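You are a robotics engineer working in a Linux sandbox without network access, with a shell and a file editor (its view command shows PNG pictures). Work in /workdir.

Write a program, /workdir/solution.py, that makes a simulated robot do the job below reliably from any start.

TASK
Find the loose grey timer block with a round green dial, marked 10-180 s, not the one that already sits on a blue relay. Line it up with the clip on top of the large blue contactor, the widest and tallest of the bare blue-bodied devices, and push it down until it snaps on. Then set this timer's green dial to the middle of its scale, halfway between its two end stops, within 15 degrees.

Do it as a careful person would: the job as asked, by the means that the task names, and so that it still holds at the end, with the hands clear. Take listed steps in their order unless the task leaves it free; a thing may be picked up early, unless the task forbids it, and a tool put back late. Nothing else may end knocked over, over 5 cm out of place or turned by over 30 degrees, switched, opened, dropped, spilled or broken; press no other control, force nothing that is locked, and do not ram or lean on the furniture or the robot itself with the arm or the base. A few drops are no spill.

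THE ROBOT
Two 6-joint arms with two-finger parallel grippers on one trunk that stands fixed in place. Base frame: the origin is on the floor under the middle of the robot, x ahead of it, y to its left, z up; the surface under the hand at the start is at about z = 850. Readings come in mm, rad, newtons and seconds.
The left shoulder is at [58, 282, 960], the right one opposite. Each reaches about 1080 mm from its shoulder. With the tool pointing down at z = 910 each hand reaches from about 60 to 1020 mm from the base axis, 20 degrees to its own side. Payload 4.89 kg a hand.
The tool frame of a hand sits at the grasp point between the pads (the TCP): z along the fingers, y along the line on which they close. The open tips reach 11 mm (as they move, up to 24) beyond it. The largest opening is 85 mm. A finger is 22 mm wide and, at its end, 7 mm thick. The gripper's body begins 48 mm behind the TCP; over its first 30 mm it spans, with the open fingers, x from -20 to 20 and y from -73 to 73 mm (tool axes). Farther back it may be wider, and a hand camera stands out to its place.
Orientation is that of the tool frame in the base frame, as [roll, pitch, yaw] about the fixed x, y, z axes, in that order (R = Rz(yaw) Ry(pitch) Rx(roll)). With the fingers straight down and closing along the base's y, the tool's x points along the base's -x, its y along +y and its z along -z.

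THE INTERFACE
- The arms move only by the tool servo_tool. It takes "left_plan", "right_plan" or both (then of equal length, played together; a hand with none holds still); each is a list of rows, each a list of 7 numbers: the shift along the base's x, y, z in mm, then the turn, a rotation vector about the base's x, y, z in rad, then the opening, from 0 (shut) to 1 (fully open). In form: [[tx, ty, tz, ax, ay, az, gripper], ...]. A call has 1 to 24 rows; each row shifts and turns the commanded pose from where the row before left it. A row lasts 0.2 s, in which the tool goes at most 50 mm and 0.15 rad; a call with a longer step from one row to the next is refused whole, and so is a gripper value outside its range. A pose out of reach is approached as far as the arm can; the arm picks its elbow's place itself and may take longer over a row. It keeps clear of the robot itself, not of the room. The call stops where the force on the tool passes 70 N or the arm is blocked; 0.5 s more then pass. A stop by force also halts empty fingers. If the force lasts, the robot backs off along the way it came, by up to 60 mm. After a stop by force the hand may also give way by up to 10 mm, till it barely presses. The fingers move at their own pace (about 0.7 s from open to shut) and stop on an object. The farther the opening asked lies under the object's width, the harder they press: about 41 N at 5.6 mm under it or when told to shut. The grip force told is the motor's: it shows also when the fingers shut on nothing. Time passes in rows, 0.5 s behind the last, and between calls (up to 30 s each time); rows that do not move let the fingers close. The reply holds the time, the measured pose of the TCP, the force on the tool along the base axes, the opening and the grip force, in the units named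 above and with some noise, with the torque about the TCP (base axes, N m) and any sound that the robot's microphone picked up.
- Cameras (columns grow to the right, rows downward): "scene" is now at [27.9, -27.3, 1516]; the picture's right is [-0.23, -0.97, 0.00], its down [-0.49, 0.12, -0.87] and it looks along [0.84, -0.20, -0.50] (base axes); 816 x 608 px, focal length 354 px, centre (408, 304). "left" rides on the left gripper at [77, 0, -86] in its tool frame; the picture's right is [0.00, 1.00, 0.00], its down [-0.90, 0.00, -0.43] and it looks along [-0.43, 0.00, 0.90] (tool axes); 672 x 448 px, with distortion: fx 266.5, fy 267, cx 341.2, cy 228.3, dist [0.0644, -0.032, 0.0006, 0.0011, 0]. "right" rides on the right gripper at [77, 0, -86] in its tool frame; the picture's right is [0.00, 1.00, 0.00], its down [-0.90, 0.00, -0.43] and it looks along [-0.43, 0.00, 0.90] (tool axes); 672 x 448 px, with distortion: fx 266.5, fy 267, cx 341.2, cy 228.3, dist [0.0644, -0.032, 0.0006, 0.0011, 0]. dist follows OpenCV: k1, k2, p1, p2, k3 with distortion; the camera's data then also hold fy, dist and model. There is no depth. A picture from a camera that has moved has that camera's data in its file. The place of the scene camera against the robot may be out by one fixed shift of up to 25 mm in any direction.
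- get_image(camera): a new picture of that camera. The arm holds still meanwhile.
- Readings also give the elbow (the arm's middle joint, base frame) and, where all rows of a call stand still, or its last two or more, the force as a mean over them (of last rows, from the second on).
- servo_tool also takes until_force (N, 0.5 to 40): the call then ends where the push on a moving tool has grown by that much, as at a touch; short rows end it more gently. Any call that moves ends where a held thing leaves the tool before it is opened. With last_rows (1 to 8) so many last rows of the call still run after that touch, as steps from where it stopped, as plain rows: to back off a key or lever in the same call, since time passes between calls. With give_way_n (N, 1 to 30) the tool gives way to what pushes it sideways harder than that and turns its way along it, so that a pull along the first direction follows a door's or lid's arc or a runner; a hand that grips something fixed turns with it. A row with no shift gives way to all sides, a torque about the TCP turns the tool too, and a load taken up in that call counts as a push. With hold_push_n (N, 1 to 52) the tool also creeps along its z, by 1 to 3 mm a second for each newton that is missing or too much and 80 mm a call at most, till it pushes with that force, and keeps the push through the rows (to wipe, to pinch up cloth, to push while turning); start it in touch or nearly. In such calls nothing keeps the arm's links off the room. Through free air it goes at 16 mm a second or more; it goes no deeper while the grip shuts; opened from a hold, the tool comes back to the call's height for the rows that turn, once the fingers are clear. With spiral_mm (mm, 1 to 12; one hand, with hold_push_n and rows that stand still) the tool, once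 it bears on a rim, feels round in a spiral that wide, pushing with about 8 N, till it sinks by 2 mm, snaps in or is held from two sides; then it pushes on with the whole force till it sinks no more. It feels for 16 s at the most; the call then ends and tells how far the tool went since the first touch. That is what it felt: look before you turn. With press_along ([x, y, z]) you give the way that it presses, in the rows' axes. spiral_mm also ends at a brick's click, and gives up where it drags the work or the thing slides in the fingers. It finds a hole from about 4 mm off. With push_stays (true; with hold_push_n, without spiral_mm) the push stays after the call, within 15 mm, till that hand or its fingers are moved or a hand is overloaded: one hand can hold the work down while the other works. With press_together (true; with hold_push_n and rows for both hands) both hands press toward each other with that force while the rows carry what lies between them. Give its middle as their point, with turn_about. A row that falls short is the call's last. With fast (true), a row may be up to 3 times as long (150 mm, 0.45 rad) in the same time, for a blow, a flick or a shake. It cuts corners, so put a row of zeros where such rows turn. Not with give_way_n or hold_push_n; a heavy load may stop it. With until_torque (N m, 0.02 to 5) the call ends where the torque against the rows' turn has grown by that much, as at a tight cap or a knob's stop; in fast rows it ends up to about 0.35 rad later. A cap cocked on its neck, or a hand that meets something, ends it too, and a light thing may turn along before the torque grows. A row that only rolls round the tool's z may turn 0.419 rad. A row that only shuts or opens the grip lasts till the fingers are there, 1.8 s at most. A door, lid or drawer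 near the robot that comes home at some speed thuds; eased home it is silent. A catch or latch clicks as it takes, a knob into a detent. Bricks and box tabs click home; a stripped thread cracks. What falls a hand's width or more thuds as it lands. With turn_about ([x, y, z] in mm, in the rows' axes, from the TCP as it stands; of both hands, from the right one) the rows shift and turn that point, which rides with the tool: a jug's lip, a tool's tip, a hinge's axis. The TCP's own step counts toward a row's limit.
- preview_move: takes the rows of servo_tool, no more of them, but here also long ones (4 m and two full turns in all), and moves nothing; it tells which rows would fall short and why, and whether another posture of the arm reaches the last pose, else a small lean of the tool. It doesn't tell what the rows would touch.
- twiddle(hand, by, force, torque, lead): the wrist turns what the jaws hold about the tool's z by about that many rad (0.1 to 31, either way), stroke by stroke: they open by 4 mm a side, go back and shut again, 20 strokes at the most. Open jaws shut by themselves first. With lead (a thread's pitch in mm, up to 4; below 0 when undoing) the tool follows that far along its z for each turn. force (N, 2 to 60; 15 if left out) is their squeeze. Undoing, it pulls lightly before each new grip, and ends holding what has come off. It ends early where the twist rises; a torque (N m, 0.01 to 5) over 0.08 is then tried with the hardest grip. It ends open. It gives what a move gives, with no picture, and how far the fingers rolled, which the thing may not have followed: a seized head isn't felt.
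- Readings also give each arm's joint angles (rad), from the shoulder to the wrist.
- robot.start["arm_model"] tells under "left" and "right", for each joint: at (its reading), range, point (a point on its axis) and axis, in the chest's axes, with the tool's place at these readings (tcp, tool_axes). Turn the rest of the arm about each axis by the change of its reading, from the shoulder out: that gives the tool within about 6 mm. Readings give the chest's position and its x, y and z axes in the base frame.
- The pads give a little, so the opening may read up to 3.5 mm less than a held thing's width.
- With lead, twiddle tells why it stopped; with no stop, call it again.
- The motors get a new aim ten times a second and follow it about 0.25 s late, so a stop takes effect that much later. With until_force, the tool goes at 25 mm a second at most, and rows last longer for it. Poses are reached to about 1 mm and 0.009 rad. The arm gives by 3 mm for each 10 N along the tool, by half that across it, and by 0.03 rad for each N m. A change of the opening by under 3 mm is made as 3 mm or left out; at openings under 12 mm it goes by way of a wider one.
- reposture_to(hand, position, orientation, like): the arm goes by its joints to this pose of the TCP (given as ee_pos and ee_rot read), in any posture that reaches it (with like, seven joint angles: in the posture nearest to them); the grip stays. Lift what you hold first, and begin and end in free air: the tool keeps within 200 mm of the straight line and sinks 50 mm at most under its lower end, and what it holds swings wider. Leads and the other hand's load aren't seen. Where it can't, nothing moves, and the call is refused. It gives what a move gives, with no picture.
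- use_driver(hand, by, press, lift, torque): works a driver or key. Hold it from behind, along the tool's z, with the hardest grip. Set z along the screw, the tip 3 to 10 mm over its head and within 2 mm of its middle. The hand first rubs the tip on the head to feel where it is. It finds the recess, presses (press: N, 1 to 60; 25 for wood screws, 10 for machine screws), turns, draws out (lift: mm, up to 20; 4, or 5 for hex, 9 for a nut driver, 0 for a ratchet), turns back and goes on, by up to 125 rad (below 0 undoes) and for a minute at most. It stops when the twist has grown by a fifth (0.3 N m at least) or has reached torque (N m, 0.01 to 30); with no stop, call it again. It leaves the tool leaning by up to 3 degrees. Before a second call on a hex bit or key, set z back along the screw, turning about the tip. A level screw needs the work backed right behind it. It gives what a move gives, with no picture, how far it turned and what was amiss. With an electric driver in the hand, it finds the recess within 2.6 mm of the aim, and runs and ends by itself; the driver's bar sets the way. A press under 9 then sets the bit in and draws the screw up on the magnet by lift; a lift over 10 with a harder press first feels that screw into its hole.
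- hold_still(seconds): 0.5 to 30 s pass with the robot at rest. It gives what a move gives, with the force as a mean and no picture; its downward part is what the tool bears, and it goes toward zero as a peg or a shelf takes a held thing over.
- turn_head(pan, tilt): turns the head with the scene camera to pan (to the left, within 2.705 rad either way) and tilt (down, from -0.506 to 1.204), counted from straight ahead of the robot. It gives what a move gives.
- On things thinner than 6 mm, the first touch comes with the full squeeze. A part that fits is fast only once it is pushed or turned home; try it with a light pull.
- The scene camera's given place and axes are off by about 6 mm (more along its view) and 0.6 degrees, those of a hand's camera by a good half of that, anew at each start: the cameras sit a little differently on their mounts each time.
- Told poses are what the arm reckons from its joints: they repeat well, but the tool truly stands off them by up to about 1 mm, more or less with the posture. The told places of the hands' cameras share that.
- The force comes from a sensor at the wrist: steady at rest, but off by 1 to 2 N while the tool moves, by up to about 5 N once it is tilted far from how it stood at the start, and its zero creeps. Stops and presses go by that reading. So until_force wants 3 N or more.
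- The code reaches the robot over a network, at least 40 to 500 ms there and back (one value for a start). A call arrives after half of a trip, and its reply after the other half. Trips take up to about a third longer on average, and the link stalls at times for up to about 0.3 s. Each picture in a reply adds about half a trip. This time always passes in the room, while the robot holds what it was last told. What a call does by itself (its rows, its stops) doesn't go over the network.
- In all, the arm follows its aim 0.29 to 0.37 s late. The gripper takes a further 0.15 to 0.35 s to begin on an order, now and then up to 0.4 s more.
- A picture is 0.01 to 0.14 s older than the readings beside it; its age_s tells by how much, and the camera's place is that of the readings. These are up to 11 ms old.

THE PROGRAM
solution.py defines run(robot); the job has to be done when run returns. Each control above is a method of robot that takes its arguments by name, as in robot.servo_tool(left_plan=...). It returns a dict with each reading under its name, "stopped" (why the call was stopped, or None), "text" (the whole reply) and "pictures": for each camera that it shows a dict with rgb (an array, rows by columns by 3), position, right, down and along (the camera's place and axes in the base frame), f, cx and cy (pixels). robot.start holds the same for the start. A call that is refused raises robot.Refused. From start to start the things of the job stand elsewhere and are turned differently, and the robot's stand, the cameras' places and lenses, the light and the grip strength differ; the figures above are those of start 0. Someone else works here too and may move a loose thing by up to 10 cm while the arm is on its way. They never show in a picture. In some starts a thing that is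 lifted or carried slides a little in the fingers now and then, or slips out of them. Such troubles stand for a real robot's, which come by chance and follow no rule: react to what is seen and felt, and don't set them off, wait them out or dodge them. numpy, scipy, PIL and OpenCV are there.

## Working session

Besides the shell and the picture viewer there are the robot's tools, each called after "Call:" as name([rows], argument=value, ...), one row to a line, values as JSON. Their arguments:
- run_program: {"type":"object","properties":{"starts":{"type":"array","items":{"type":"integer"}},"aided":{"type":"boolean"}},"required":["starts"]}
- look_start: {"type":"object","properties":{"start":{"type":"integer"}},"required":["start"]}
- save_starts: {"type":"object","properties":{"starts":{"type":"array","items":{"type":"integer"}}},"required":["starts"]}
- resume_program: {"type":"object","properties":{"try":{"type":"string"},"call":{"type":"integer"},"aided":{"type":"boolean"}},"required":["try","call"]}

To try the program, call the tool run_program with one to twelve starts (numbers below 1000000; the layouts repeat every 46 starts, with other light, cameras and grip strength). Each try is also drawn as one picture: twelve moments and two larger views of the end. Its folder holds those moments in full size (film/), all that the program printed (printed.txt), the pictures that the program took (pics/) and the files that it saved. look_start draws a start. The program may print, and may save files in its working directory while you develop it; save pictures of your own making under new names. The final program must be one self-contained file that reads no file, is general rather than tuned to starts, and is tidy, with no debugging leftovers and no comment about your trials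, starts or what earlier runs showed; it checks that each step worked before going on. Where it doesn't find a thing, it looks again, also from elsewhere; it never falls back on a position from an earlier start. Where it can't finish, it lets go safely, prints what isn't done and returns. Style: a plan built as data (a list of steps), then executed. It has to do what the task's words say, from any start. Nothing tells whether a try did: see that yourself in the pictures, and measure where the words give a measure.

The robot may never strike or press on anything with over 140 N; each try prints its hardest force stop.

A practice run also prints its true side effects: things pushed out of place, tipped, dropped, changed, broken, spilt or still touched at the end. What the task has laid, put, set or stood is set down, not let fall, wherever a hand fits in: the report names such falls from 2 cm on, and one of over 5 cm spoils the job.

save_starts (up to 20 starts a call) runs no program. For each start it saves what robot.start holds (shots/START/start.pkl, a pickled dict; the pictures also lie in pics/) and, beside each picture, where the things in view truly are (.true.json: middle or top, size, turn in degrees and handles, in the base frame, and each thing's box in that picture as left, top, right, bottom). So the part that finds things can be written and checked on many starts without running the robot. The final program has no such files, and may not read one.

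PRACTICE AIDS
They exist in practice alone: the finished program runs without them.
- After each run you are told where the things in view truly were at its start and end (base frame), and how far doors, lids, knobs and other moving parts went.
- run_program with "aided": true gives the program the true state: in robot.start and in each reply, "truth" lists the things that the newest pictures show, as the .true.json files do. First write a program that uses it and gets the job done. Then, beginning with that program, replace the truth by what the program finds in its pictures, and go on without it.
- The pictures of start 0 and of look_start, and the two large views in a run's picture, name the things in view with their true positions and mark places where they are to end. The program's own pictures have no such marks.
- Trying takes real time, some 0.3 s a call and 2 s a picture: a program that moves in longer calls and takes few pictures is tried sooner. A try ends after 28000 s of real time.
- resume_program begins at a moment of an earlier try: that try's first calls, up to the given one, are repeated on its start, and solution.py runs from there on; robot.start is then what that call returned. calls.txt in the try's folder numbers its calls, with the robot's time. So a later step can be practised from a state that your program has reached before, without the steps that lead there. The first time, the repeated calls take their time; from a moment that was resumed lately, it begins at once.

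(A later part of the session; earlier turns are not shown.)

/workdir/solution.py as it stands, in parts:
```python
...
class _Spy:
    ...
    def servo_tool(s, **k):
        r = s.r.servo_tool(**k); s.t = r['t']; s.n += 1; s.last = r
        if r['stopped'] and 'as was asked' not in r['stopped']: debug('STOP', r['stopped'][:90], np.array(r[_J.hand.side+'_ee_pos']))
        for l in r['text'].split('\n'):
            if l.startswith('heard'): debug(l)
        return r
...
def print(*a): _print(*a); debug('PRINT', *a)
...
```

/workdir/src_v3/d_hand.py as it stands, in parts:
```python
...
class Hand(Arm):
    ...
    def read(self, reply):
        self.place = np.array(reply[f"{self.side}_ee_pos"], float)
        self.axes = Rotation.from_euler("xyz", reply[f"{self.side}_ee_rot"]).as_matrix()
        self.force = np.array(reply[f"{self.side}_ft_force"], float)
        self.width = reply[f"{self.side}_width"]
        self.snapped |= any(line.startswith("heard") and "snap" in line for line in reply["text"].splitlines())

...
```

```bash
cd /workdir && for d in runs/019* runs/02[01]*; do echo "== ${d##*/}"; grep -n "held \[\|push\|heard.*snap\|pull" $d/log.txt | cut -d: -f2- | sed 's/  */ /g' | cut -c1-120 | head -14; grep "truth" $d/log.txt | tail -1 | sed 's/  */ /g' | cut -c1-130; done
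```

```text
== 019_start15
[98s c66] held [-25.4 -0.8 29.9] -90.48 [925.1 15.8 968.2] y-92.6 tilt 49.8>49.8
[108s c71] heard: snap
[109s c72] push [-0.4 -0.2 0.2] [ 0.3 -0.1 0.9] True
[198s c135] truth pneum [1018, 18, 965] y-93 t0 large [1016, 18, 896] y-93 t0 dial -1.5 catch -0
== 019_start20
[68s c43] held [-17.3 0.2 34.8] -90.07 [919.4 -62.6 969.4] y-87.7 tilt 35.2>35.2
[78s c49] push [-0.3 0.9 6.3] [-0.4 0.5 0.7] False
[80s c51] push [-0.4 0.9 6.2] [-0.1 0.3 3.5] False
[83s c53] push [-0.7 0.8 6.2] [0.4 0.3 8. ] False
[85s c55] push [-0.6 0.7 5.8] [ 0.6 0.4 10.9] False
[88s c57] push [-0.4 0.7 5.2] [ 1.2 0.2 13.3] False
[90s c59] push [-0.2 0.7 4.8] [ 1.4 0.1 16.3] False
[92s c61] push [0.4 0.7 4.6] [ 1.9 0.3 19. ] False
[95s c63] heard: snap
[95s c63] push [-0.6 0. 2. ] [ 0.5 -0.9 18.9] True
[167s c112] truth pneum [989, -55, 965] y-87 t0 large [991, -55, 896] y93 t0 dial 1.1 catch -0
== 019_start44
[179s c107] held [-29.5 -0.4 45.2] 179.90 [ 908.7 -104.5 970.8] y-150.4 tilt 35.2>35.2
[188s c112] heard: snap
[189s c113] push [ 0.1 -0.2 0. ] [0.3 0.3 0.8] True
[228s c145] truth pneum [969, -70, 965] y-151 t0 large [968, -69, 896] y-151 t0 dial -1.1 catch -0
== 020_start16
[128s c79] held [-20.2 -0.4 48.4] -0.08 [ 903.9 -118.9 969.3] y2.3 tilt 25.2>25.2
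[137s c84] heard: snap
[138s c85] push [-0.2 -0. 0.4] [0.7 0.7 1.1] True
[200s c131] truth pneum [966, -115, 965] y2 t0 large [966, -117, 896] y2 t0 dial -0.9 catch -0
== 020_start19
[68s c43] held [-27.4 0.4 29.3] -89.40 [939.3 -58.2 968.5] y-96.9 tilt 55.2>55.2
[80s c49] push [0. 0.8 2.6] [-0.2 0.1 0.2] False
[83s c51] push [-0.3 0.7 2.6] [0.2 0.1 6.2] False
[85s c53] push [-0.5 0.6 2.5] [ 1.2 0.5 11.6] False
[88s c55] push [-0.2 0.5 2. ] [ 0.8 0.4 16.3] False
[91s c57] push [-0.3 0.6 1.9] [ 2.9 -1. 19.9] False
[92s c58] heard: snap
[94s c59] push [-0.2 -0. -1.3] [ 3.5 0.1 23.1] True
[177s c108] truth pneum [1042, -73, 965] y-98 t0 large [1040, -73, 896] y-98 t0 dial -1.5 catch -0
== 020_start25
[198s c96] held [-27.1 0.3 45.4] -0.17 [ 948.2 -157.2 970.1] y-0.4 tilt 35.3>35.3
[209s c101] heard: snap
[211s c102] push [-0.4 -0.2 0.5] [ 0.3 -0.5 0.5] True
[278s c137] truth pneum [1021, -158, 965] y-4 t0 large [1021, -160, 896] y-4 t0 dial -1.8 catch -0
== 020_start3
[97s c59] held [-17. -0.7 34.8] 90.41 [860.4 -10.1 968.2] y163.2 tilt 35.1>35.1
[107s c64] heard: snap
[109s c65] push [-0.5 -0.1 1. ] [1.1 0.4 0.8] True
[153s c97] truth pneum [880, 58, 965] y147 t0 large [879, 56, 896] y-33 t0 dial -0.1 catch -0
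== 020_start40
[16s c9] truth pneum [780, -20, 875] y-90 t0 large [1068, -84, 896] y-53 t0 dial -90 catch -0
== 020_start43
[64s c43] held [-23.9 0.3 30.1] -89.81 [949.6 -97.3 969.4] y-99.5 tilt 50.0>50.0
[75s c49] push [-0.4 -0.5 2.6] [0. 0. 0.2] False
[76s c50] heard: snap
[78s c51] push [-1.1 -0. 1.1] [0.3 0.8 4. ] True
[152s c100] truth pneum [1041, -113, 965] y-101 t0 large [1040, -113, 896] y-101 t0 dial 0.4 catch -0
== 020_start6
[480s c282] truth pneum [795, -173, 888] y138 t12 large [886, 84, 896] y6 t0 dial -90.1 catch -0
== 020_start7
[71s c43] held [-23.3 0.2 32.9] -89.88 [886.1 18.8 969.9] y-85.1 tilt 45.3>45.3
[80s c48] heard: snap
[82s c49] push [ 0. -0.5 0.5] [1.1 0.5 1.4] True
[140s c84] truth pneum [970, 26, 965] y-86 t0 large [972, 26, 896] y94 t0 dial -4.1 catch -0
== 021_start10
[132s c84] held [-15.5 0.1 28.7] 90.39 [ 926.2 -128.9 969.6] y150.2 tilt 35.2>35.2
[141s c89] heard: snap
[143s c90] push [ 0.4 -0. 1.6] [-0.5 0.6 0.7] True
[188s c122] truth pneum [963, -69, 965] y150 t0 large [964, -67, 896] y149 t0 dial -0.6 catch -0
== 021_start18
[68s c43] held [-21.1 -0.2 52.1] -0.17 [ 816.3 -105.5 965.9] y-32.4 tilt 25.2>22.7
[78s c49] push [-0.2 0. 3.2] [ 0.3 -0.4 0.7] False
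[81s c51] push [-0.3 0. 3.2] [ 0.6 -0.4 7. ] False
[83s c53] push [-0.3 0.1 3.2] [ 0.5 -0.7 13.7] False
[86s c55] push [ 0.8 -0.7 1.7] [ 3.3 -2.4 17.4] False
[87s c56] heard: snap
[89s c57] push [ 2. -1.6 -0.1] [ 5. -3.8 19.6] True
[144s c92] truth pneum [869, -139, 966] y-32 t2 large [867, -139, 896] y-32 t0 dial -0.3 catch -0
== 021_start21
[340s c186] truth pneum [788, -21, 875] y-148 t90 large [922, -75, 896] y118 t0 dial -90.1 catch -0
== 021_start28
[128s c78] held [-12. 0.2 31.1] -89.79 [872.5 147.6 970.3] y-169.8 tilt 25.1>25.1
[138s c84] push [-0.2 -0. 3.2] [-0.3 0.4 0.4] False
[140s c86] push [-0.3 0.2 3.2] [-1.7 0.2 7.1] False
[143s c88] push [-0.1 0.4 3.2] [-0.6 -0.5 13. ] False
[146s c90] push [-0. 0.5 3. ] [-3.5 -0.8 20.5] False
[148s c92] push [0.4 0.6 2.7] [-2.2 -0.8 26.3] False
[150s c94] push [0.2 0.6 1.5] [-3.4 -0.6 30.5] False
[153s c96] push [ 0.1 1. -2.2] [-1.5 0.7 29.8] False
[156s c98] push [ 0.5 0.7 -4.3] [-1.9 1.8 32.8] False
[158s c100] push [ 0.2 0.8 -5.5] [-2.4 1.8 38. ] False
[161s c102] push [ 0.2 1. -7.1] [-2. 1.6 42.7] False
[163s c104] push [ 0.2 1. -7.2] [-4.6 1. 50.3] False
[168s c107] pull [-0.9 -0.5 -0.4]
[240s c148] held [-11.3 0.5 31.1] -90.48 [870.2 145.2 968.6] y-170.7 tilt 24.9>24.9
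[294s c186] truth pneum [883, 85, 965] y-170 t0 large [884, 84, 896] y11 t0 dial -0.6 catch -0
== 021_start33
[217s c168] truth large [929, -65, 896] y14 t0 dial -90
== 021_start45
[109s c68] held [ 0.6 0.5 45.2] -90.05 [698.8 -58.4 967.8] y-36.8 tilt -1.9>-1.9
[119s c74] push [-0.4 0.3 1.9] [ 0. -0.1 1.1] False
[122s c76] push [-0.4 0.4 1.8] [-1.4 1.2 7.5] False
[124s c78] push [-0.3 0.3 1.8] [-3.1 2.3 16.1] False
[126s c79] heard: snap
[127s c80] push [-0. 0.1 0.4] [-1.6 2.2 17.9] True
[160s c102] truth pneum [736, -8, 965] y-37 t0 large [736, -9, 896] y-37 t0 dial -0.1 catch -0
== 021_start49
[112s c59] held [-16.4 -0.4 28.4] 90.24 [860.5 -9.1 968.5] y163.8 tilt 35.3>35.3
[122s c64] heard: snap
[124s c65] push [ 0.1 -0.3 0.6] [0.4 0. 1.2] True
[175s c97] truth pneum [880, 57, 965] y159 t0 large [879, 56, 896] y-21 t0 dial -0.4 catch -0
== 021_start6
[117s c78] held [-12.6 -0.4 31.9] -89.79 [879.9 147. 968.8] y-173.5 tilt 25.0>25.0
[126s c83] heard: snap
[127s c84] push [-0.4 0.1 0.2] [0.9 0.1 1.6] True
[168s c116] truth pneum [886, 85, 965] y-174 t0 large [886, 84, 896] y6 t0 dial -0.6 catch -0
```

```bash
cd /workdir && sed -n '77,86p' runs/021_start6/calls.txt | cut -c1-260; echo; sed -n '42,51p' runs/020_start19/calls.txt | cut -c1-200; echo; sed -n '/c78\]/,$p' runs/021_start28/log.txt | grep -v "push" | sed 's/  */ /g' | cut -c1-150 | head -50
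```

```text
77 117.3 s servo_tool
78 117.4 s get_image
79 119.3 s servo_tool
80 120.8 s servo_tool
81 121.7 s servo_tool
82 123.1 s servo_tool
83 125.5 s servo_tool
84 126.8 s servo_tool
85 127.8 s servo_tool
86 129.1 s servo_tool

42 68.5 s servo_tool
43 68.8 s get_image
44 71.5 s servo_tool
45 73.2 s servo_tool
46 74.4 s servo_tool
47 75.9 s servo_tool
48 78.3 s servo_tool
49 79.8 s servo_tool
50 81.1 s servo_tool
51 82.6 s servo_tool

[128s c78] truth pneum [873, 147, 994] y-170 t0 large [883, 84, 896] y11 t0 dial -90 catch -0
[128s c78] held cost 7.37 1 -0.98
[128s c78] see contactor [882.4 84.4 849.9] y10.3 off 0.1
[128s c78] held [-12. 0.2 31.1] -89.79 [872.5 147.6 970.3] y-169.8 tilt 25.1>25.1
[168s c107] pull [-0.9 -0.5 -0.4]
[171s c110] truth pneum [872, 145, 1001] y-170 t1 large [883, 83, 896] y11 t0 dial -90 catch -0
[171s c110] held cost 27.58 2 -21.22
[171s c110] PRINT Could not snap it onto the contactor: the held timer does not show.
[199s c124] truth pneum [781, -72, 875] y-170 t0 large [883, 83, 896] y11 t0 dial -90 catch -0
[201s c126] done find the timer and the contactor
[205s c129] see timer [781.5 -72.1 849.7] y9.9 off 1.8
[205s c129] done stand the timer up if it has fallen
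[209s c133] see timer [781.1 -72.4 849.7] y9.8 off 0.5
[214s c137] truth large [883, 83, 896] y11 t0 dial -90
[214s c137] see contactor [883.5 84.1 849.7] y10.4 off 1.4
[214s c137] done measure both from close by
[214s c137] plan seat left tilt 25 280>280
[219s c139] done bring them within one arm's reach
[226s c142] truth pneum [781, -72, 875] y-170 t0 large [883, 83, 896] y11 t0 dial -90 catch -0
[226s c142] see timer [780.7 -71.6 849.9] y-170.2 off 0.9
[234s c145] took 42.80 [-11.8 -1. 32.5]
[238s c146] done pick up the timer
[240s c148] truth pneum [871, 145, 992] y-170 t0 large [883, 83, 896] y11 t0 dial -90 catch -0
[240s c148] held cost 5.10 3 -0.57
[240s c148] see contactor [882.4 84.4 849.9] y10.3 off 1.2
[240s c148] held [-11.3 0.5 31.1] -90.48 [870.2 145.2 968.6] y-170.7 tilt 24.9>24.9
[249s c153] heard: snap
[254s c157] done snap it onto the contactor
[254s c158] truth pneum [883, 85, 965] y-170 t0 large [883, 84, 896] y11 t0 dial -90 catch -0
[254s c158] see timer [882.5 84.8 939.9] y-170.1 off 0.3
[254s c158] dial -90.00 0.56 189.90
[259s c162] see timer [882.5 84.7 939.9] y-170.0 off 0.2
[266s c166] grip 33.60 [ 0.1 -0.2 -0.3] [ 35. 338. 262.]
[271s c168] turned [-0.1 0.4 -0.5] [ 0.6 -1.5 25.2] -0.04
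[275s c172] truth pneum [883, 85, 965] y-170 t0 large [884, 84, 896] y10 t0 dial -14.4 catch -0
[275s c172] see timer [882.9 84.9 939.9] y-170.1 off 0.5
[275s c172] dial -14.00 0.48 189.91
[280s c176] see timer [882.5 85.2 939.9] y-170.3 off 0.7
[286s c180] grip 33.60 [ 0.4 0. -0.4] [ 15. 298. 284.]
[289s c182] turned [-0.4 0.3 -0.8] [ 1.9 -0.3 24.2] 0.05
[294s c186] truth pneum [883, 85, 965] y-170 t0 large [884, 84, 896] y11 t0 dial -0.6 catch -0
[294s c186] see timer [882.7 85.1 939.9] y-170.3 off 0.3
[294s c186] dial 0.00 0.70 189.73
[294s c186] done set the dial to mid-scale
[296s c188] done take the hands away
[296s c188] PRINT The timer is on the contactor and its dial is at mid-scale.
```

```bash
cd /workdir && cat > dev/x1.py <<'EOF'
import numpy as np
SIDE='left'; OFF=(0,0)
def run(robot):
    def show(tag,r):
        print(tag,r['t'],np.round(np.array(r[SIDE+'_ee_pos'])-p0,1),r[SIDE+'_ft_force'],r['stopped'],[l for l in r['text'].split('\n') if not l.startswith(('left_','right_','t:','chest','head'))][:3])
    p0=np.array(robot.start[SIDE+'_ee_pos'])
    go=lambda rows,**k: robot.servo_tool(**{SIDE+'_plan':[[*map(float,r),0,0,0,0] for r in rows]},**k)
    show('aside',go([[*OFF,0]]))
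    show('feel',go([[0,0,-1.5]]*12,until_force=4))
    show('spiral',go([[0,0,0]]*3,hold_push_n=15,spiral_mm=4,press_along=[0,0,-1]))
    show('rest',go([[0,0,0]]*3))
EOF
cp dev/x1.py solution.py
```

```text
(no output)
```

Call:
resume_program(try="021_start28", call=82, aided=true)

```text
start 28: the program ran to its end; ended at 143 s after 4 calls; force stops 0; side effects: air timer is still touched; picture: runs/022_start28/film.png
truly, at the start (base frame, mm): large contactor middle [883.0, 84.0, 896.0], turned 11.0 degrees; 10-180 s delay dial middle [780.0, -70.0, 903.0], turned to -90.0 degrees (shut -135.0, open 135.0); level timer mode dial middle [699.0, 189.0, 915.0], turned to -0.0 degrees (shut -135.0, open 135.0); level timer range dial middle [712.0, 189.0, 915.0], turned to -0.0 degrees (shut -135.0, open 135.0); level timer time dial middle [725.0, 190.0, 917.0], turned to -0.0 degrees (shut -135.0, open 135.0); float switch middle [710.0, 243.0, 871.0], turned -112.0 degrees; float middle [705.0, 246.0, 865.0], slid to 5.0 (shut 0.0, open 8.0); level timer middle [715.0, 186.0, 882.0], turned -88.0 degrees; contact block catch middle [678.0, 347.0, 858.0], turned to -0.0 degrees (shut 0.0, open 16.0); auxiliary contact block middle [698.0, 346.0, 869.0], turned -91.0 degrees; float switch lead middle [744.0, 215.0, 899.0]; phase monitor middle [723.0, 163.0, 890.0], turned -90.0 degrees; time relay middle [723.0, 142.0, 890.0], turned -90.0 degrees; label flap middle [763.0, 307.0, 912.0], turned to -0.0 degrees (shut 0.0, open 100.0); time relay middle [724.0, 119.0, 890.0], turned -90.0 degrees; contact block catch middle [679.0, 399.0, 858.0], turned to -0.0 degrees (shut 0.0, open 16.0)
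truly, at the end (base frame, mm): large contactor middle [884.0, 84.0, 896.0], turned 11.0 degrees; 10-180 s delay dial middle [884.0, 85.0, 993.0], turned to -90.0 degrees (shut -135.0, open 135.0); pneumatic timer middle [884.0, 85.0, 965.0], turned -170.0 degrees; timer release catch middle [880.0, 106.0, 959.0], turned to -0.0 degrees (shut 0.0, open 16.0); contact carrier middle [884.0, 85.0, 938.0], slid to -0.0 (shut 0.0, open 4.0); contact carrier middle [864.0, 169.0, 924.0], slid to -0.0 (shut 0.0, open 4.0); control relay middle [862.0, 169.0, 889.0], turned -89.0 degrees; current dial middle [769.0, 100.0, 926.0], turned to 0.0 degrees (shut -135.0, open 135.0); starter stop button middle [769.0, 86.0, 922.0], slid to 4.0 (shut 0.0, open 4.0); latching relay middle [963.0, 84.0, 861.0], turned -87.0 degrees; contact carrier middle [860.0, 222.0, 924.0], slid to -0.0 (shut 0.0, open 4.0); motor starter middle [769.0, 84.0, 887.0], turned -89.0 degrees; four-pole contactor middle [971.0, 182.0, 896.0], turned -90.0 degrees; power relay middle [975.0, 32.0, 863.0], turned -92.0 degrees; control relay middle [862.0, 222.0, 889.0], turned 91.0 degrees; solid-state relay middle [1005.0, 130.0, 861.0], turned -89.0 degrees
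truly, parts that move: 10-180 s delay dial turns from -135 (shut) to 135 (open) degrees: -90 at the start, -90 to -90 on the way, -90 at the end; level timer mode dial turns from -135 (shut) to 135 (open) degrees: -0 at the start, -0 to -0 on the way, -0 at the end; level timer range dial turns from -135 (shut) to 135 (open) degrees: -0 at the start, -0 to -0 on the way, -0 at the end; level timer time dial turns from -135 (shut) to 135 (open) degrees: -0 at the start, -0 to -0 on the way, -0 at the end; float slides from 0 (shut) to 8 (open) mm: 5 at the start, 5 to 5 on the way, 5 at the end; contact block catch turns from 0 (shut) to 16 (open) degrees: -0 at the start, -0 to -0 on the way, -0 at the end; label flap turns from 0 (shut) to 100 (open) degrees: -0 at the start, -0 to -0 on the way, -0 at the end; contact block catch turns from 0 (shut) to 16 (open) degrees: -0 at the start, -0 to -0 on the way, -0 at the end
aside 135.2 [0. 0. 0.] [1.5, -0.6, -0.3] None ["left joints allow a turn about the tool's z of: [4.887, -1.047]"]
feel 137.4 [-0.1  0.  -6.1] [1.7, -0.4, 0.3] stopped in row 8 (left hand): the force on the tool changed by as much as was asked; the commanded pose now lies on the row's line, as far along as the tool got ["left joints allow a turn about the tool's z of: [4.887, -1.047]", "stopped in row 8 (left hand): the force on the tool changed by as much as was asked; the commanded pose now lies on the row's line, as far along as the tool got"]
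spiral 141.4 [ 0.4  1.5 -7.7] [1.4, -1.0, 1.2] stopped in row 3 (left hand): it sank and bears again, or is held from two sides; the commanded pose is now the measured one ["left joints allow a turn about the tool's z of: [4.887, -1.047]", 'the left tool went since the first touch: [0.6, 1.3, -1.5]', 'heard: snap']
rest 142.8 [ 0.4  1.5 -7.7] [1.2, -0.6, 0.2] None ["left joints allow a turn about the tool's z of: [4.887, -1.047]"]
```

```bash
cd /workdir && grep "plan" runs/020_start19/log.txt runs/021_start18/log.txt runs/019_start20/log.txt; sed -i "s/^SIDE=.*/SIDE='right'; OFF=(2.5,-1.5)/" dev/x1.py && sed -i "s/'right_','t:'/'right','left','stopped','t:'/" dev/x1.py && cp dev/x1.py solution.py
```

```text
runs/020_start19/log.txt:[50s c33]  plan seat right tilt 55 360>353
runs/021_start18/log.txt:[48s c33]  plan seat right tilt 25 270>328
runs/019_start20/log.txt:[50s c33]  plan seat right tilt 35 360>363
```

Call:
resume_program(try="020_start19", call=47, aided=true)

```text
start 19: the program ran to its end; ended at 98 s after 4 calls; force stops 0; side effects: air timer is still touched; picture: runs/023_start19/film.png
truly, at the start (base frame, mm): large contactor middle [1037.0, -72.0, 896.0], turned -97.0 degrees; 10-180 s delay dial middle [880.0, -20.0, 903.0], turned to -90.0 degrees (shut -135.0, open 135.0); green box middle [860.0, -300.0, 888.0], turned -90.0 degrees; terminal screwdriver middle [865.0, -165.0, 865.0], turned -2.0 degrees; level timer mode dial middle [799.0, 238.0, 915.0], turned to -0.0 degrees (shut -135.0, open 135.0); level timer range dial middle [812.0, 239.0, 915.0], turned to -0.0 degrees (shut -135.0, open 135.0); level timer time dial middle [825.0, 239.0, 917.0], turned to -0.0 degrees (shut -135.0, open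 135.0); phase monitor middle [823.0, 213.0, 890.0], turned -90.0 degrees; time relay middle [823.0, 192.0, 890.0], turned -90.0 degrees; level timer middle [815.0, 236.0, 882.0], turned -88.0 degrees; time relay middle [824.0, 169.0, 890.0], turned -90.0 degrees; float switch middle [810.0, 293.0, 871.0], turned -112.0 degrees; float middle [805.0, 296.0, 865.0], slid to 5.0 (shut 0.0, open 8.0); push-button contact block middle [798.0, 121.0, 863.0], turned -87.0 degrees; float switch lead middle [844.0, 265.0, 899.0]; timer release catch middle [859.0, -20.0, 869.0], turned to -0.0 degrees (shut 0.0, open 16.0)
truly, at the end (base frame, mm): large contactor middle [1043.0, -73.0, 896.0], turned -97.0 degrees; 10-180 s delay dial middle [1040.0, -75.0, 995.0], turned to -90.0 degrees (shut -135.0, open 135.0); pneumatic timer middle [1041.0, -75.0, 966.0], turned -99.0 degrees; timer release catch middle [1020.0, -72.0, 960.0], turned to -0.0 degrees (shut 0.0, open 16.0); power relay middle [1075.0, 82.0, 863.0], turned -92.0 degrees; dimmer module middle [1133.0, 89.0, 862.0], turned -94.0 degrees; terminal screwdriver middle [865.0, -165.0, 865.0], turned -2.0 degrees; latching relay middle [1063.0, 134.0, 861.0], turned -87.0 degrees; starter start button middle [870.0, 120.0, 926.0], slid to 0.0 (shut 0.0, open 4.0); power module middle [1208.0, 91.0, 860.0], turned -80.0 degrees; starter stop button middle [869.0, 136.0, 922.0], slid to 4.0 (shut 0.0, open 4.0); sealed relay middle [1158.0, 139.0, 860.0], turned -75.0 degrees; contactor tester probe lid middle [1091.0, -342.0, 999.0], turned to -0.0 degrees (shut 0.0, open 130.0); motor starter middle [869.0, 134.0, 887.0], turned -89.0 degrees; solid-state relay middle [1106.0, 180.0, 861.0], turned -89.0 degrees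; green box middle [860.0, -300.0, 888.0], turned -90.0 degrees
truly, parts that move: 10-180 s delay dial turns from -135 (shut) to 135 (open) degrees: -90 at the start, -90 to -90 on the way, -90 at the end; level timer mode dial turns from -135 (shut) to 135 (open) degrees: -0 at the start, -0 to -0 on the way, -0 at the end; level timer range dial turns from -135 (shut) to 135 (open) degrees: -0 at the start, -0 to -0 on the way, -0 at the end; level timer time dial turns from -135 (shut) to 135 (open) degrees: -0 at the start, -0 to -0 on the way, -0 at the end; float slides from 0 (shut) to 8 (open) mm: 5 at the start, 5 to 5 on the way, 5 at the end; timer release catch turns from 0 (shut) to 16 (open) degrees: -0 at the start, -0 to -0 on the way, -0 at the end; starter start button slides from 0 (shut) to 4 (open) mm: 0 at the start, 0 to 0 on the way, 0 at the end; starter stop button slides from 0 (shut) to 4 (open) mm: 4 at the start, 4 to 4 on the way, 4 at the end
aside 77.0 [ 1.9 -2.3  0.1] [0.9, -1.3, 1.3] None []
feel 79.3 [ 1.6 -2.  -5.6] [1.1, -1.5, 3.1] stopped in row 8 (right hand): the force on the tool changed by as much as was asked; the commanded pose now lies on the row's line, as far along as the tool got []
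spiral 96.8 [ 1.3 -3.1 -6.7] [3.2, 0.1, 9.4] None ['the right tool went since the first touch: [-0.3, -0.8, -1.0]']
rest 98.3 [ 1.2 -3.1 -6.7] [2.9, -0.1, 9.1] None []
```

Call:
resume_program(try="021_start18", call=47, aided=true)

```text
start 18: the program ran to its end; ended at 86 s after 4 calls; force stops 0; side effects: air timer is still touched; picture: runs/024_start18/film.png
truly, at the start (base frame, mm): large contactor middle [870.0, -63.0, 896.0], turned -32.0 degrees; 10-180 s delay dial middle [780.0, -70.0, 903.0], turned to -90.0 degrees (shut -135.0, open 135.0); level timer mode dial middle [699.0, 188.0, 915.0], turned to -0.0 degrees (shut -135.0, open 135.0); level timer range dial middle [712.0, 189.0, 915.0], turned to -0.0 degrees (shut -135.0, open 135.0); level timer time dial middle [725.0, 189.0, 917.0], turned to -0.0 degrees (shut -135.0, open 135.0); time relay time dial middle [728.0, 124.0, 931.0], turned to 0.0 degrees (shut -135.0, open 135.0); float switch lead middle [744.0, 215.0, 899.0]; phase monitor middle [723.0, 163.0, 890.0], turned -90.0 degrees; level timer middle [715.0, 186.0, 882.0], turned -88.0 degrees; float switch middle [710.0, 243.0, 871.0], turned -112.0 degrees; time relay middle [723.0, 142.0, 890.0], turned -90.0 degrees; label flap middle [763.0, 307.0, 912.0], turned to -0.0 degrees (shut 0.0, open 100.0); float middle [705.0, 246.0, 865.0], slid to 5.0 (shut 0.0, open 8.0); contact block plunger middle [698.0, 333.0, 887.0], slid to -0.0 (shut 0.0, open 3.0); time relay middle [724.0, 119.0, 890.0], turned -90.0 degrees; current dial middle [769.0, 100.0, 926.0], turned to 0.0 degrees (shut -135.0, open 135.0)
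truly, at the end (base frame, mm): large contactor middle [868.0, -140.0, 896.0], turned -32.0 degrees; 10-180 s delay dial middle [869.0, -138.0, 993.0], turned to -90.0 degrees (shut -135.0, open 135.0); pneumatic timer middle [869.0, -138.0, 965.0], turned -32.0 degrees; timer release catch middle [857.0, -156.0, 959.0], turned to -0.0 degrees (shut 0.0, open 16.0); terminal screwdriver middle [765.0, -215.0, 865.0], turned -2.0 degrees; power relay middle [975.0, 32.0, 863.0], turned -92.0 degrees; green box middle [760.0, -350.0, 888.0], turned -90.0 degrees; motor starter middle [769.0, 84.0, 887.0], turned -89.0 degrees; latching relay middle [963.0, 84.0, 861.0], turned -87.0 degrees; dimmer module middle [1033.0, 39.0, 862.0], turned -94.0 degrees; contactor tester probe lid middle [991.0, -392.0, 999.0], turned to -0.0 degrees (shut 0.0, open 130.0); push-button contact block middle [698.0, 71.0, 863.0], turned -87.0 degrees; time relay middle [724.0, 119.0, 890.0], turned -90.0 degrees; contact carrier middle [864.0, 169.0, 924.0], slid to -0.0 (shut 0.0, open 4.0); sealed relay middle [1058.0, 89.0, 860.0], turned -75.0 degrees; control relay middle [862.0, 168.0, 889.0], turned -89.0 degrees
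truly, parts that move: 10-180 s delay dial turns from -135 (shut) to 135 (open) degrees: -90 at the start, -90 to -90 on the way, -90 at the end; level timer mode dial turns from -135 (shut) to 135 (open) degrees: -0 at the start, -0 to -0 on the way, -0 at the end; level timer range dial turns from -135 (shut) to 135 (open) degrees: -0 at the start, -0 to -0 on the way, -0 at the end; level timer time dial turns from -135 (shut) to 135 (open) degrees: -0 at the start, -0 to -0 on the way, -0 at the end; time relay time dial turns from -135 (shut) to 135 (open) degrees: 0 at the start, 0 to 0 on the way, 0 at the end; label flap turns from 0 (shut) to 100 (open) degrees: -0 at the start, -0 to -0 on the way, -0 at the end; float slides from 0 (shut) to 8 (open) mm: 5 at the start, 5 to 5 on the way, 5 at the end; contact block plunger slides from 0 (shut) to 3 (open) mm: -0 at the start, -0 to -0 on the way, -0 at the end
aside 75.5 [ 2.5 -2.  -0.1] [-0.9, -0.2, -0.3] None []
feel 77.6 [ 2.2 -1.8 -5.5] [-0.9, 0.2, 1.2] stopped in row 7 (right hand): the force on the tool changed by as much as was asked; the commanded pose now lies on the row's line, as far along as the tool got []
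spiral 84.4 [ 1.1  0.5 -8.1] [-2.2, -0.7, 2.3] stopped in row 3 (right hand): it sank and bears again, or is held from two sides; the commanded pose is now the measured one ['the right tool went since the first touch: [-1.2, 2.3, -2.5]', 'heard: snap']
rest 85.8 [ 1.1  0.5 -8.1] [-1.1, -0.5, 0.2] None []
```

```bash
cd /workdir && cat > /tmp/z.py <<'EOF'
import re,glob,numpy as np,math
num=lambda s:[float(x) for x in re.findall(r'-?\d+\.?\d*',s)]
for d in sorted(glob.glob('/workdir/runs/01[3-9]*')+glob.glob('/workdir/runs/02[01]*')):
    try: L=open(d+'/log.txt').read().split('\n')
    except: continue
    took=None;pitch=None
    for i,l in enumerate(L):
        b=l.split('] ',1)[-1]
        if b.startswith(' took'): took=np.array(num(b)[1:4]); w=num(b)[0]
        if b.startswith('held cost'): pitch=num(b)[-1]; cost=num(b)[0]
        if b.startswith(' held ['):
            v=num(b); h=np.array(v[:3]); tilt=math.radians(v[8]) if len(v)>8 else None
            if tilt is None: continue
            e=h-took; al=e[0]*math.cos(tilt)+e[2]*math.sin(tilt); up=e[0]*math.sin(tilt)-e[2]*math.cos(tilt)
            nxt=[x.split('] ',1)[-1] for x in L[i+1:i+5] if 'push' in x or 'heard' in x][:1]
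            print(f"{d[14:]:12} w{w:.0f} tilt {v[8]:.0f} along {al:5.1f} up {up:5.1f} lat {h[1]:4.1f} yaw {(v[3]+45)%90-45:5.2f} pitch {pitch} cost {cost if pitch is not None else ''}",nxt[0][:24] if nxt else '')
EOF
python3 /tmp/z.py
```

```text
013_start2   w43 tilt 25 along   0.2 up   2.5 lat  0.4 yaw  0.33 pitch None cost  heard: snap
014_start0   w50 tilt 35 along  -0.2 up  -0.8 lat  0.9 yaw -0.34 pitch None cost  heard: snap
015_start43  w43 tilt 35 along  -0.2 up  -0.0 lat -0.4 yaw  0.28 pitch None cost  heard: snap
015_start5   w43 tilt 50 along  -0.9 up   4.0 lat -0.0 yaw  0.57 pitch None cost  push [-0.3  3.3  5.6] [ 
019_start15  w43 tilt 50 along   0.1 up  -0.2 lat -0.8 yaw -0.48 pitch None cost  heard: snap
019_start20  w43 tilt 35 along   0.2 up   0.5 lat  0.2 yaw -0.07 pitch None cost  push [-0.3  0.9  6.3] [-
019_start44  w50 tilt 35 along  -0.1 up  -0.4 lat -0.4 yaw -0.10 pitch None cost  heard: snap
020_start16  w50 tilt 25 along   0.3 up   0.1 lat -0.4 yaw -0.08 pitch None cost  heard: snap
020_start19  w43 tilt 55 along   0.2 up  -0.5 lat  0.4 yaw  0.60 pitch None cost  push [0.  0.8 2.6] [-0.2
020_start25  w50 tilt 35 along   0.3 up   0.3 lat  0.3 yaw -0.17 pitch None cost  heard: snap
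020_start3   w43 tilt 35 along  -0.3 up   0.5 lat -0.7 yaw  0.41 pitch None cost  heard: snap
020_start43  w43 tilt 50 along  -0.7 up   0.6 lat  0.3 yaw  0.19 pitch None cost  push [-0.4 -0.5  2.6] [0
020_start7   w43 tilt 45 along   0.6 up   0.1 lat  0.2 yaw  0.12 pitch None cost  heard: snap
021_start10  w43 tilt 35 along   0.6 up   1.4 lat  0.1 yaw  0.39 pitch -0.06 cost 0.1 heard: snap
021_start18  w50 tilt 25 along   0.9 up  -2.7 lat -0.2 yaw -0.17 pitch 2.49 cost 1.5 push [-0.2  0.   3.2] [ 
021_start28  w43 tilt 25 along  -0.9 up   1.4 lat  0.2 yaw  0.21 pitch -0.98 cost 7.37 push [-0.2 -0.   3.2] [-
021_start28  w43 tilt 25 along  -0.1 up   1.5 lat  0.5 yaw -0.48 pitch -0.57 cost 5.1 heard: snap
021_start45  w42 tilt -2 along   6.1 up -13.3 lat  0.5 yaw -0.05 pitch -0.66 cost 5.46 push [-0.4  0.3  1.9] [ 
021_start49  w43 tilt 35 along  -0.1 up   0.4 lat -0.4 yaw  0.24 pitch 0.51 cost 0.45 heard: snap
021_start6   w43 tilt 25 along  -0.5 up  -0.2 lat -0.4 yaw  0.21 pitch -0.1 cost 8.12 heard: snap
```

```bash
cd /workdir && cat > /tmp/z.py <<'EOF'
import re,glob,numpy as np,math
for d in sorted(glob.glob('/workdir/runs/0*')):
    try: L=open(d+'/log.txt').read().split('\n')
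    except: continue
    T=[];C=[]
    for l in L:
        if 'took' in l or 'grip' in l: break
        m=re.search(r'pneum \[(\d+), (-?\d+)',l)
        if m: T.append((int(m[1]),int(m[2]),l.split()[0]))
        m=re.search(r'large \[(\d+), (-?\d+)',l)
        if m: C.append((int(m[1]),int(m[2]),l.split()[0]))
    for n,X in(('timer',T),('cont',C)):
        for a,b in zip(X,X[1:]):
            if math.dist(a[:2],b[:2])>8: print(d[14:],n,a,b)
EOF
python3 /tmp/z.py
```

```text
013_start2 cont (1017, -77, '[11s') (959, -93, '[16s')
015_start10 cont (1041, -77, '[129s') (1012, -79, '[163s')
015_start43 cont (1032, -32, '[8s') (974, -17, '[15s')
015_start43 cont (974, -17, '[15s') (941, -9, '[20s')
015_start44 cont (967, -70, '[9s') (1035, -21, '[98s')
016_start10 timer (780, -70, '[10s') (764, -70, '[73s')
018_start10 timer (780, -70, '[10s') (764, -69, '[76s')
019_start20 cont (966, -132, '[12s') (991, -56, '[18s')
020_start40 cont (1034, -44, '[9s') (1068, -84, '[16s')
020_start43 cont (1032, -32, '[8s') (1037, -90, '[15s')
020_start43 cont (1037, -90, '[15s') (1040, -114, '[20s')
021_start10 cont (1041, -77, '[9s') (963, -68, '[16s')
021_start18 cont (870, -63, '[8s') (867, -140, '[16s')
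```

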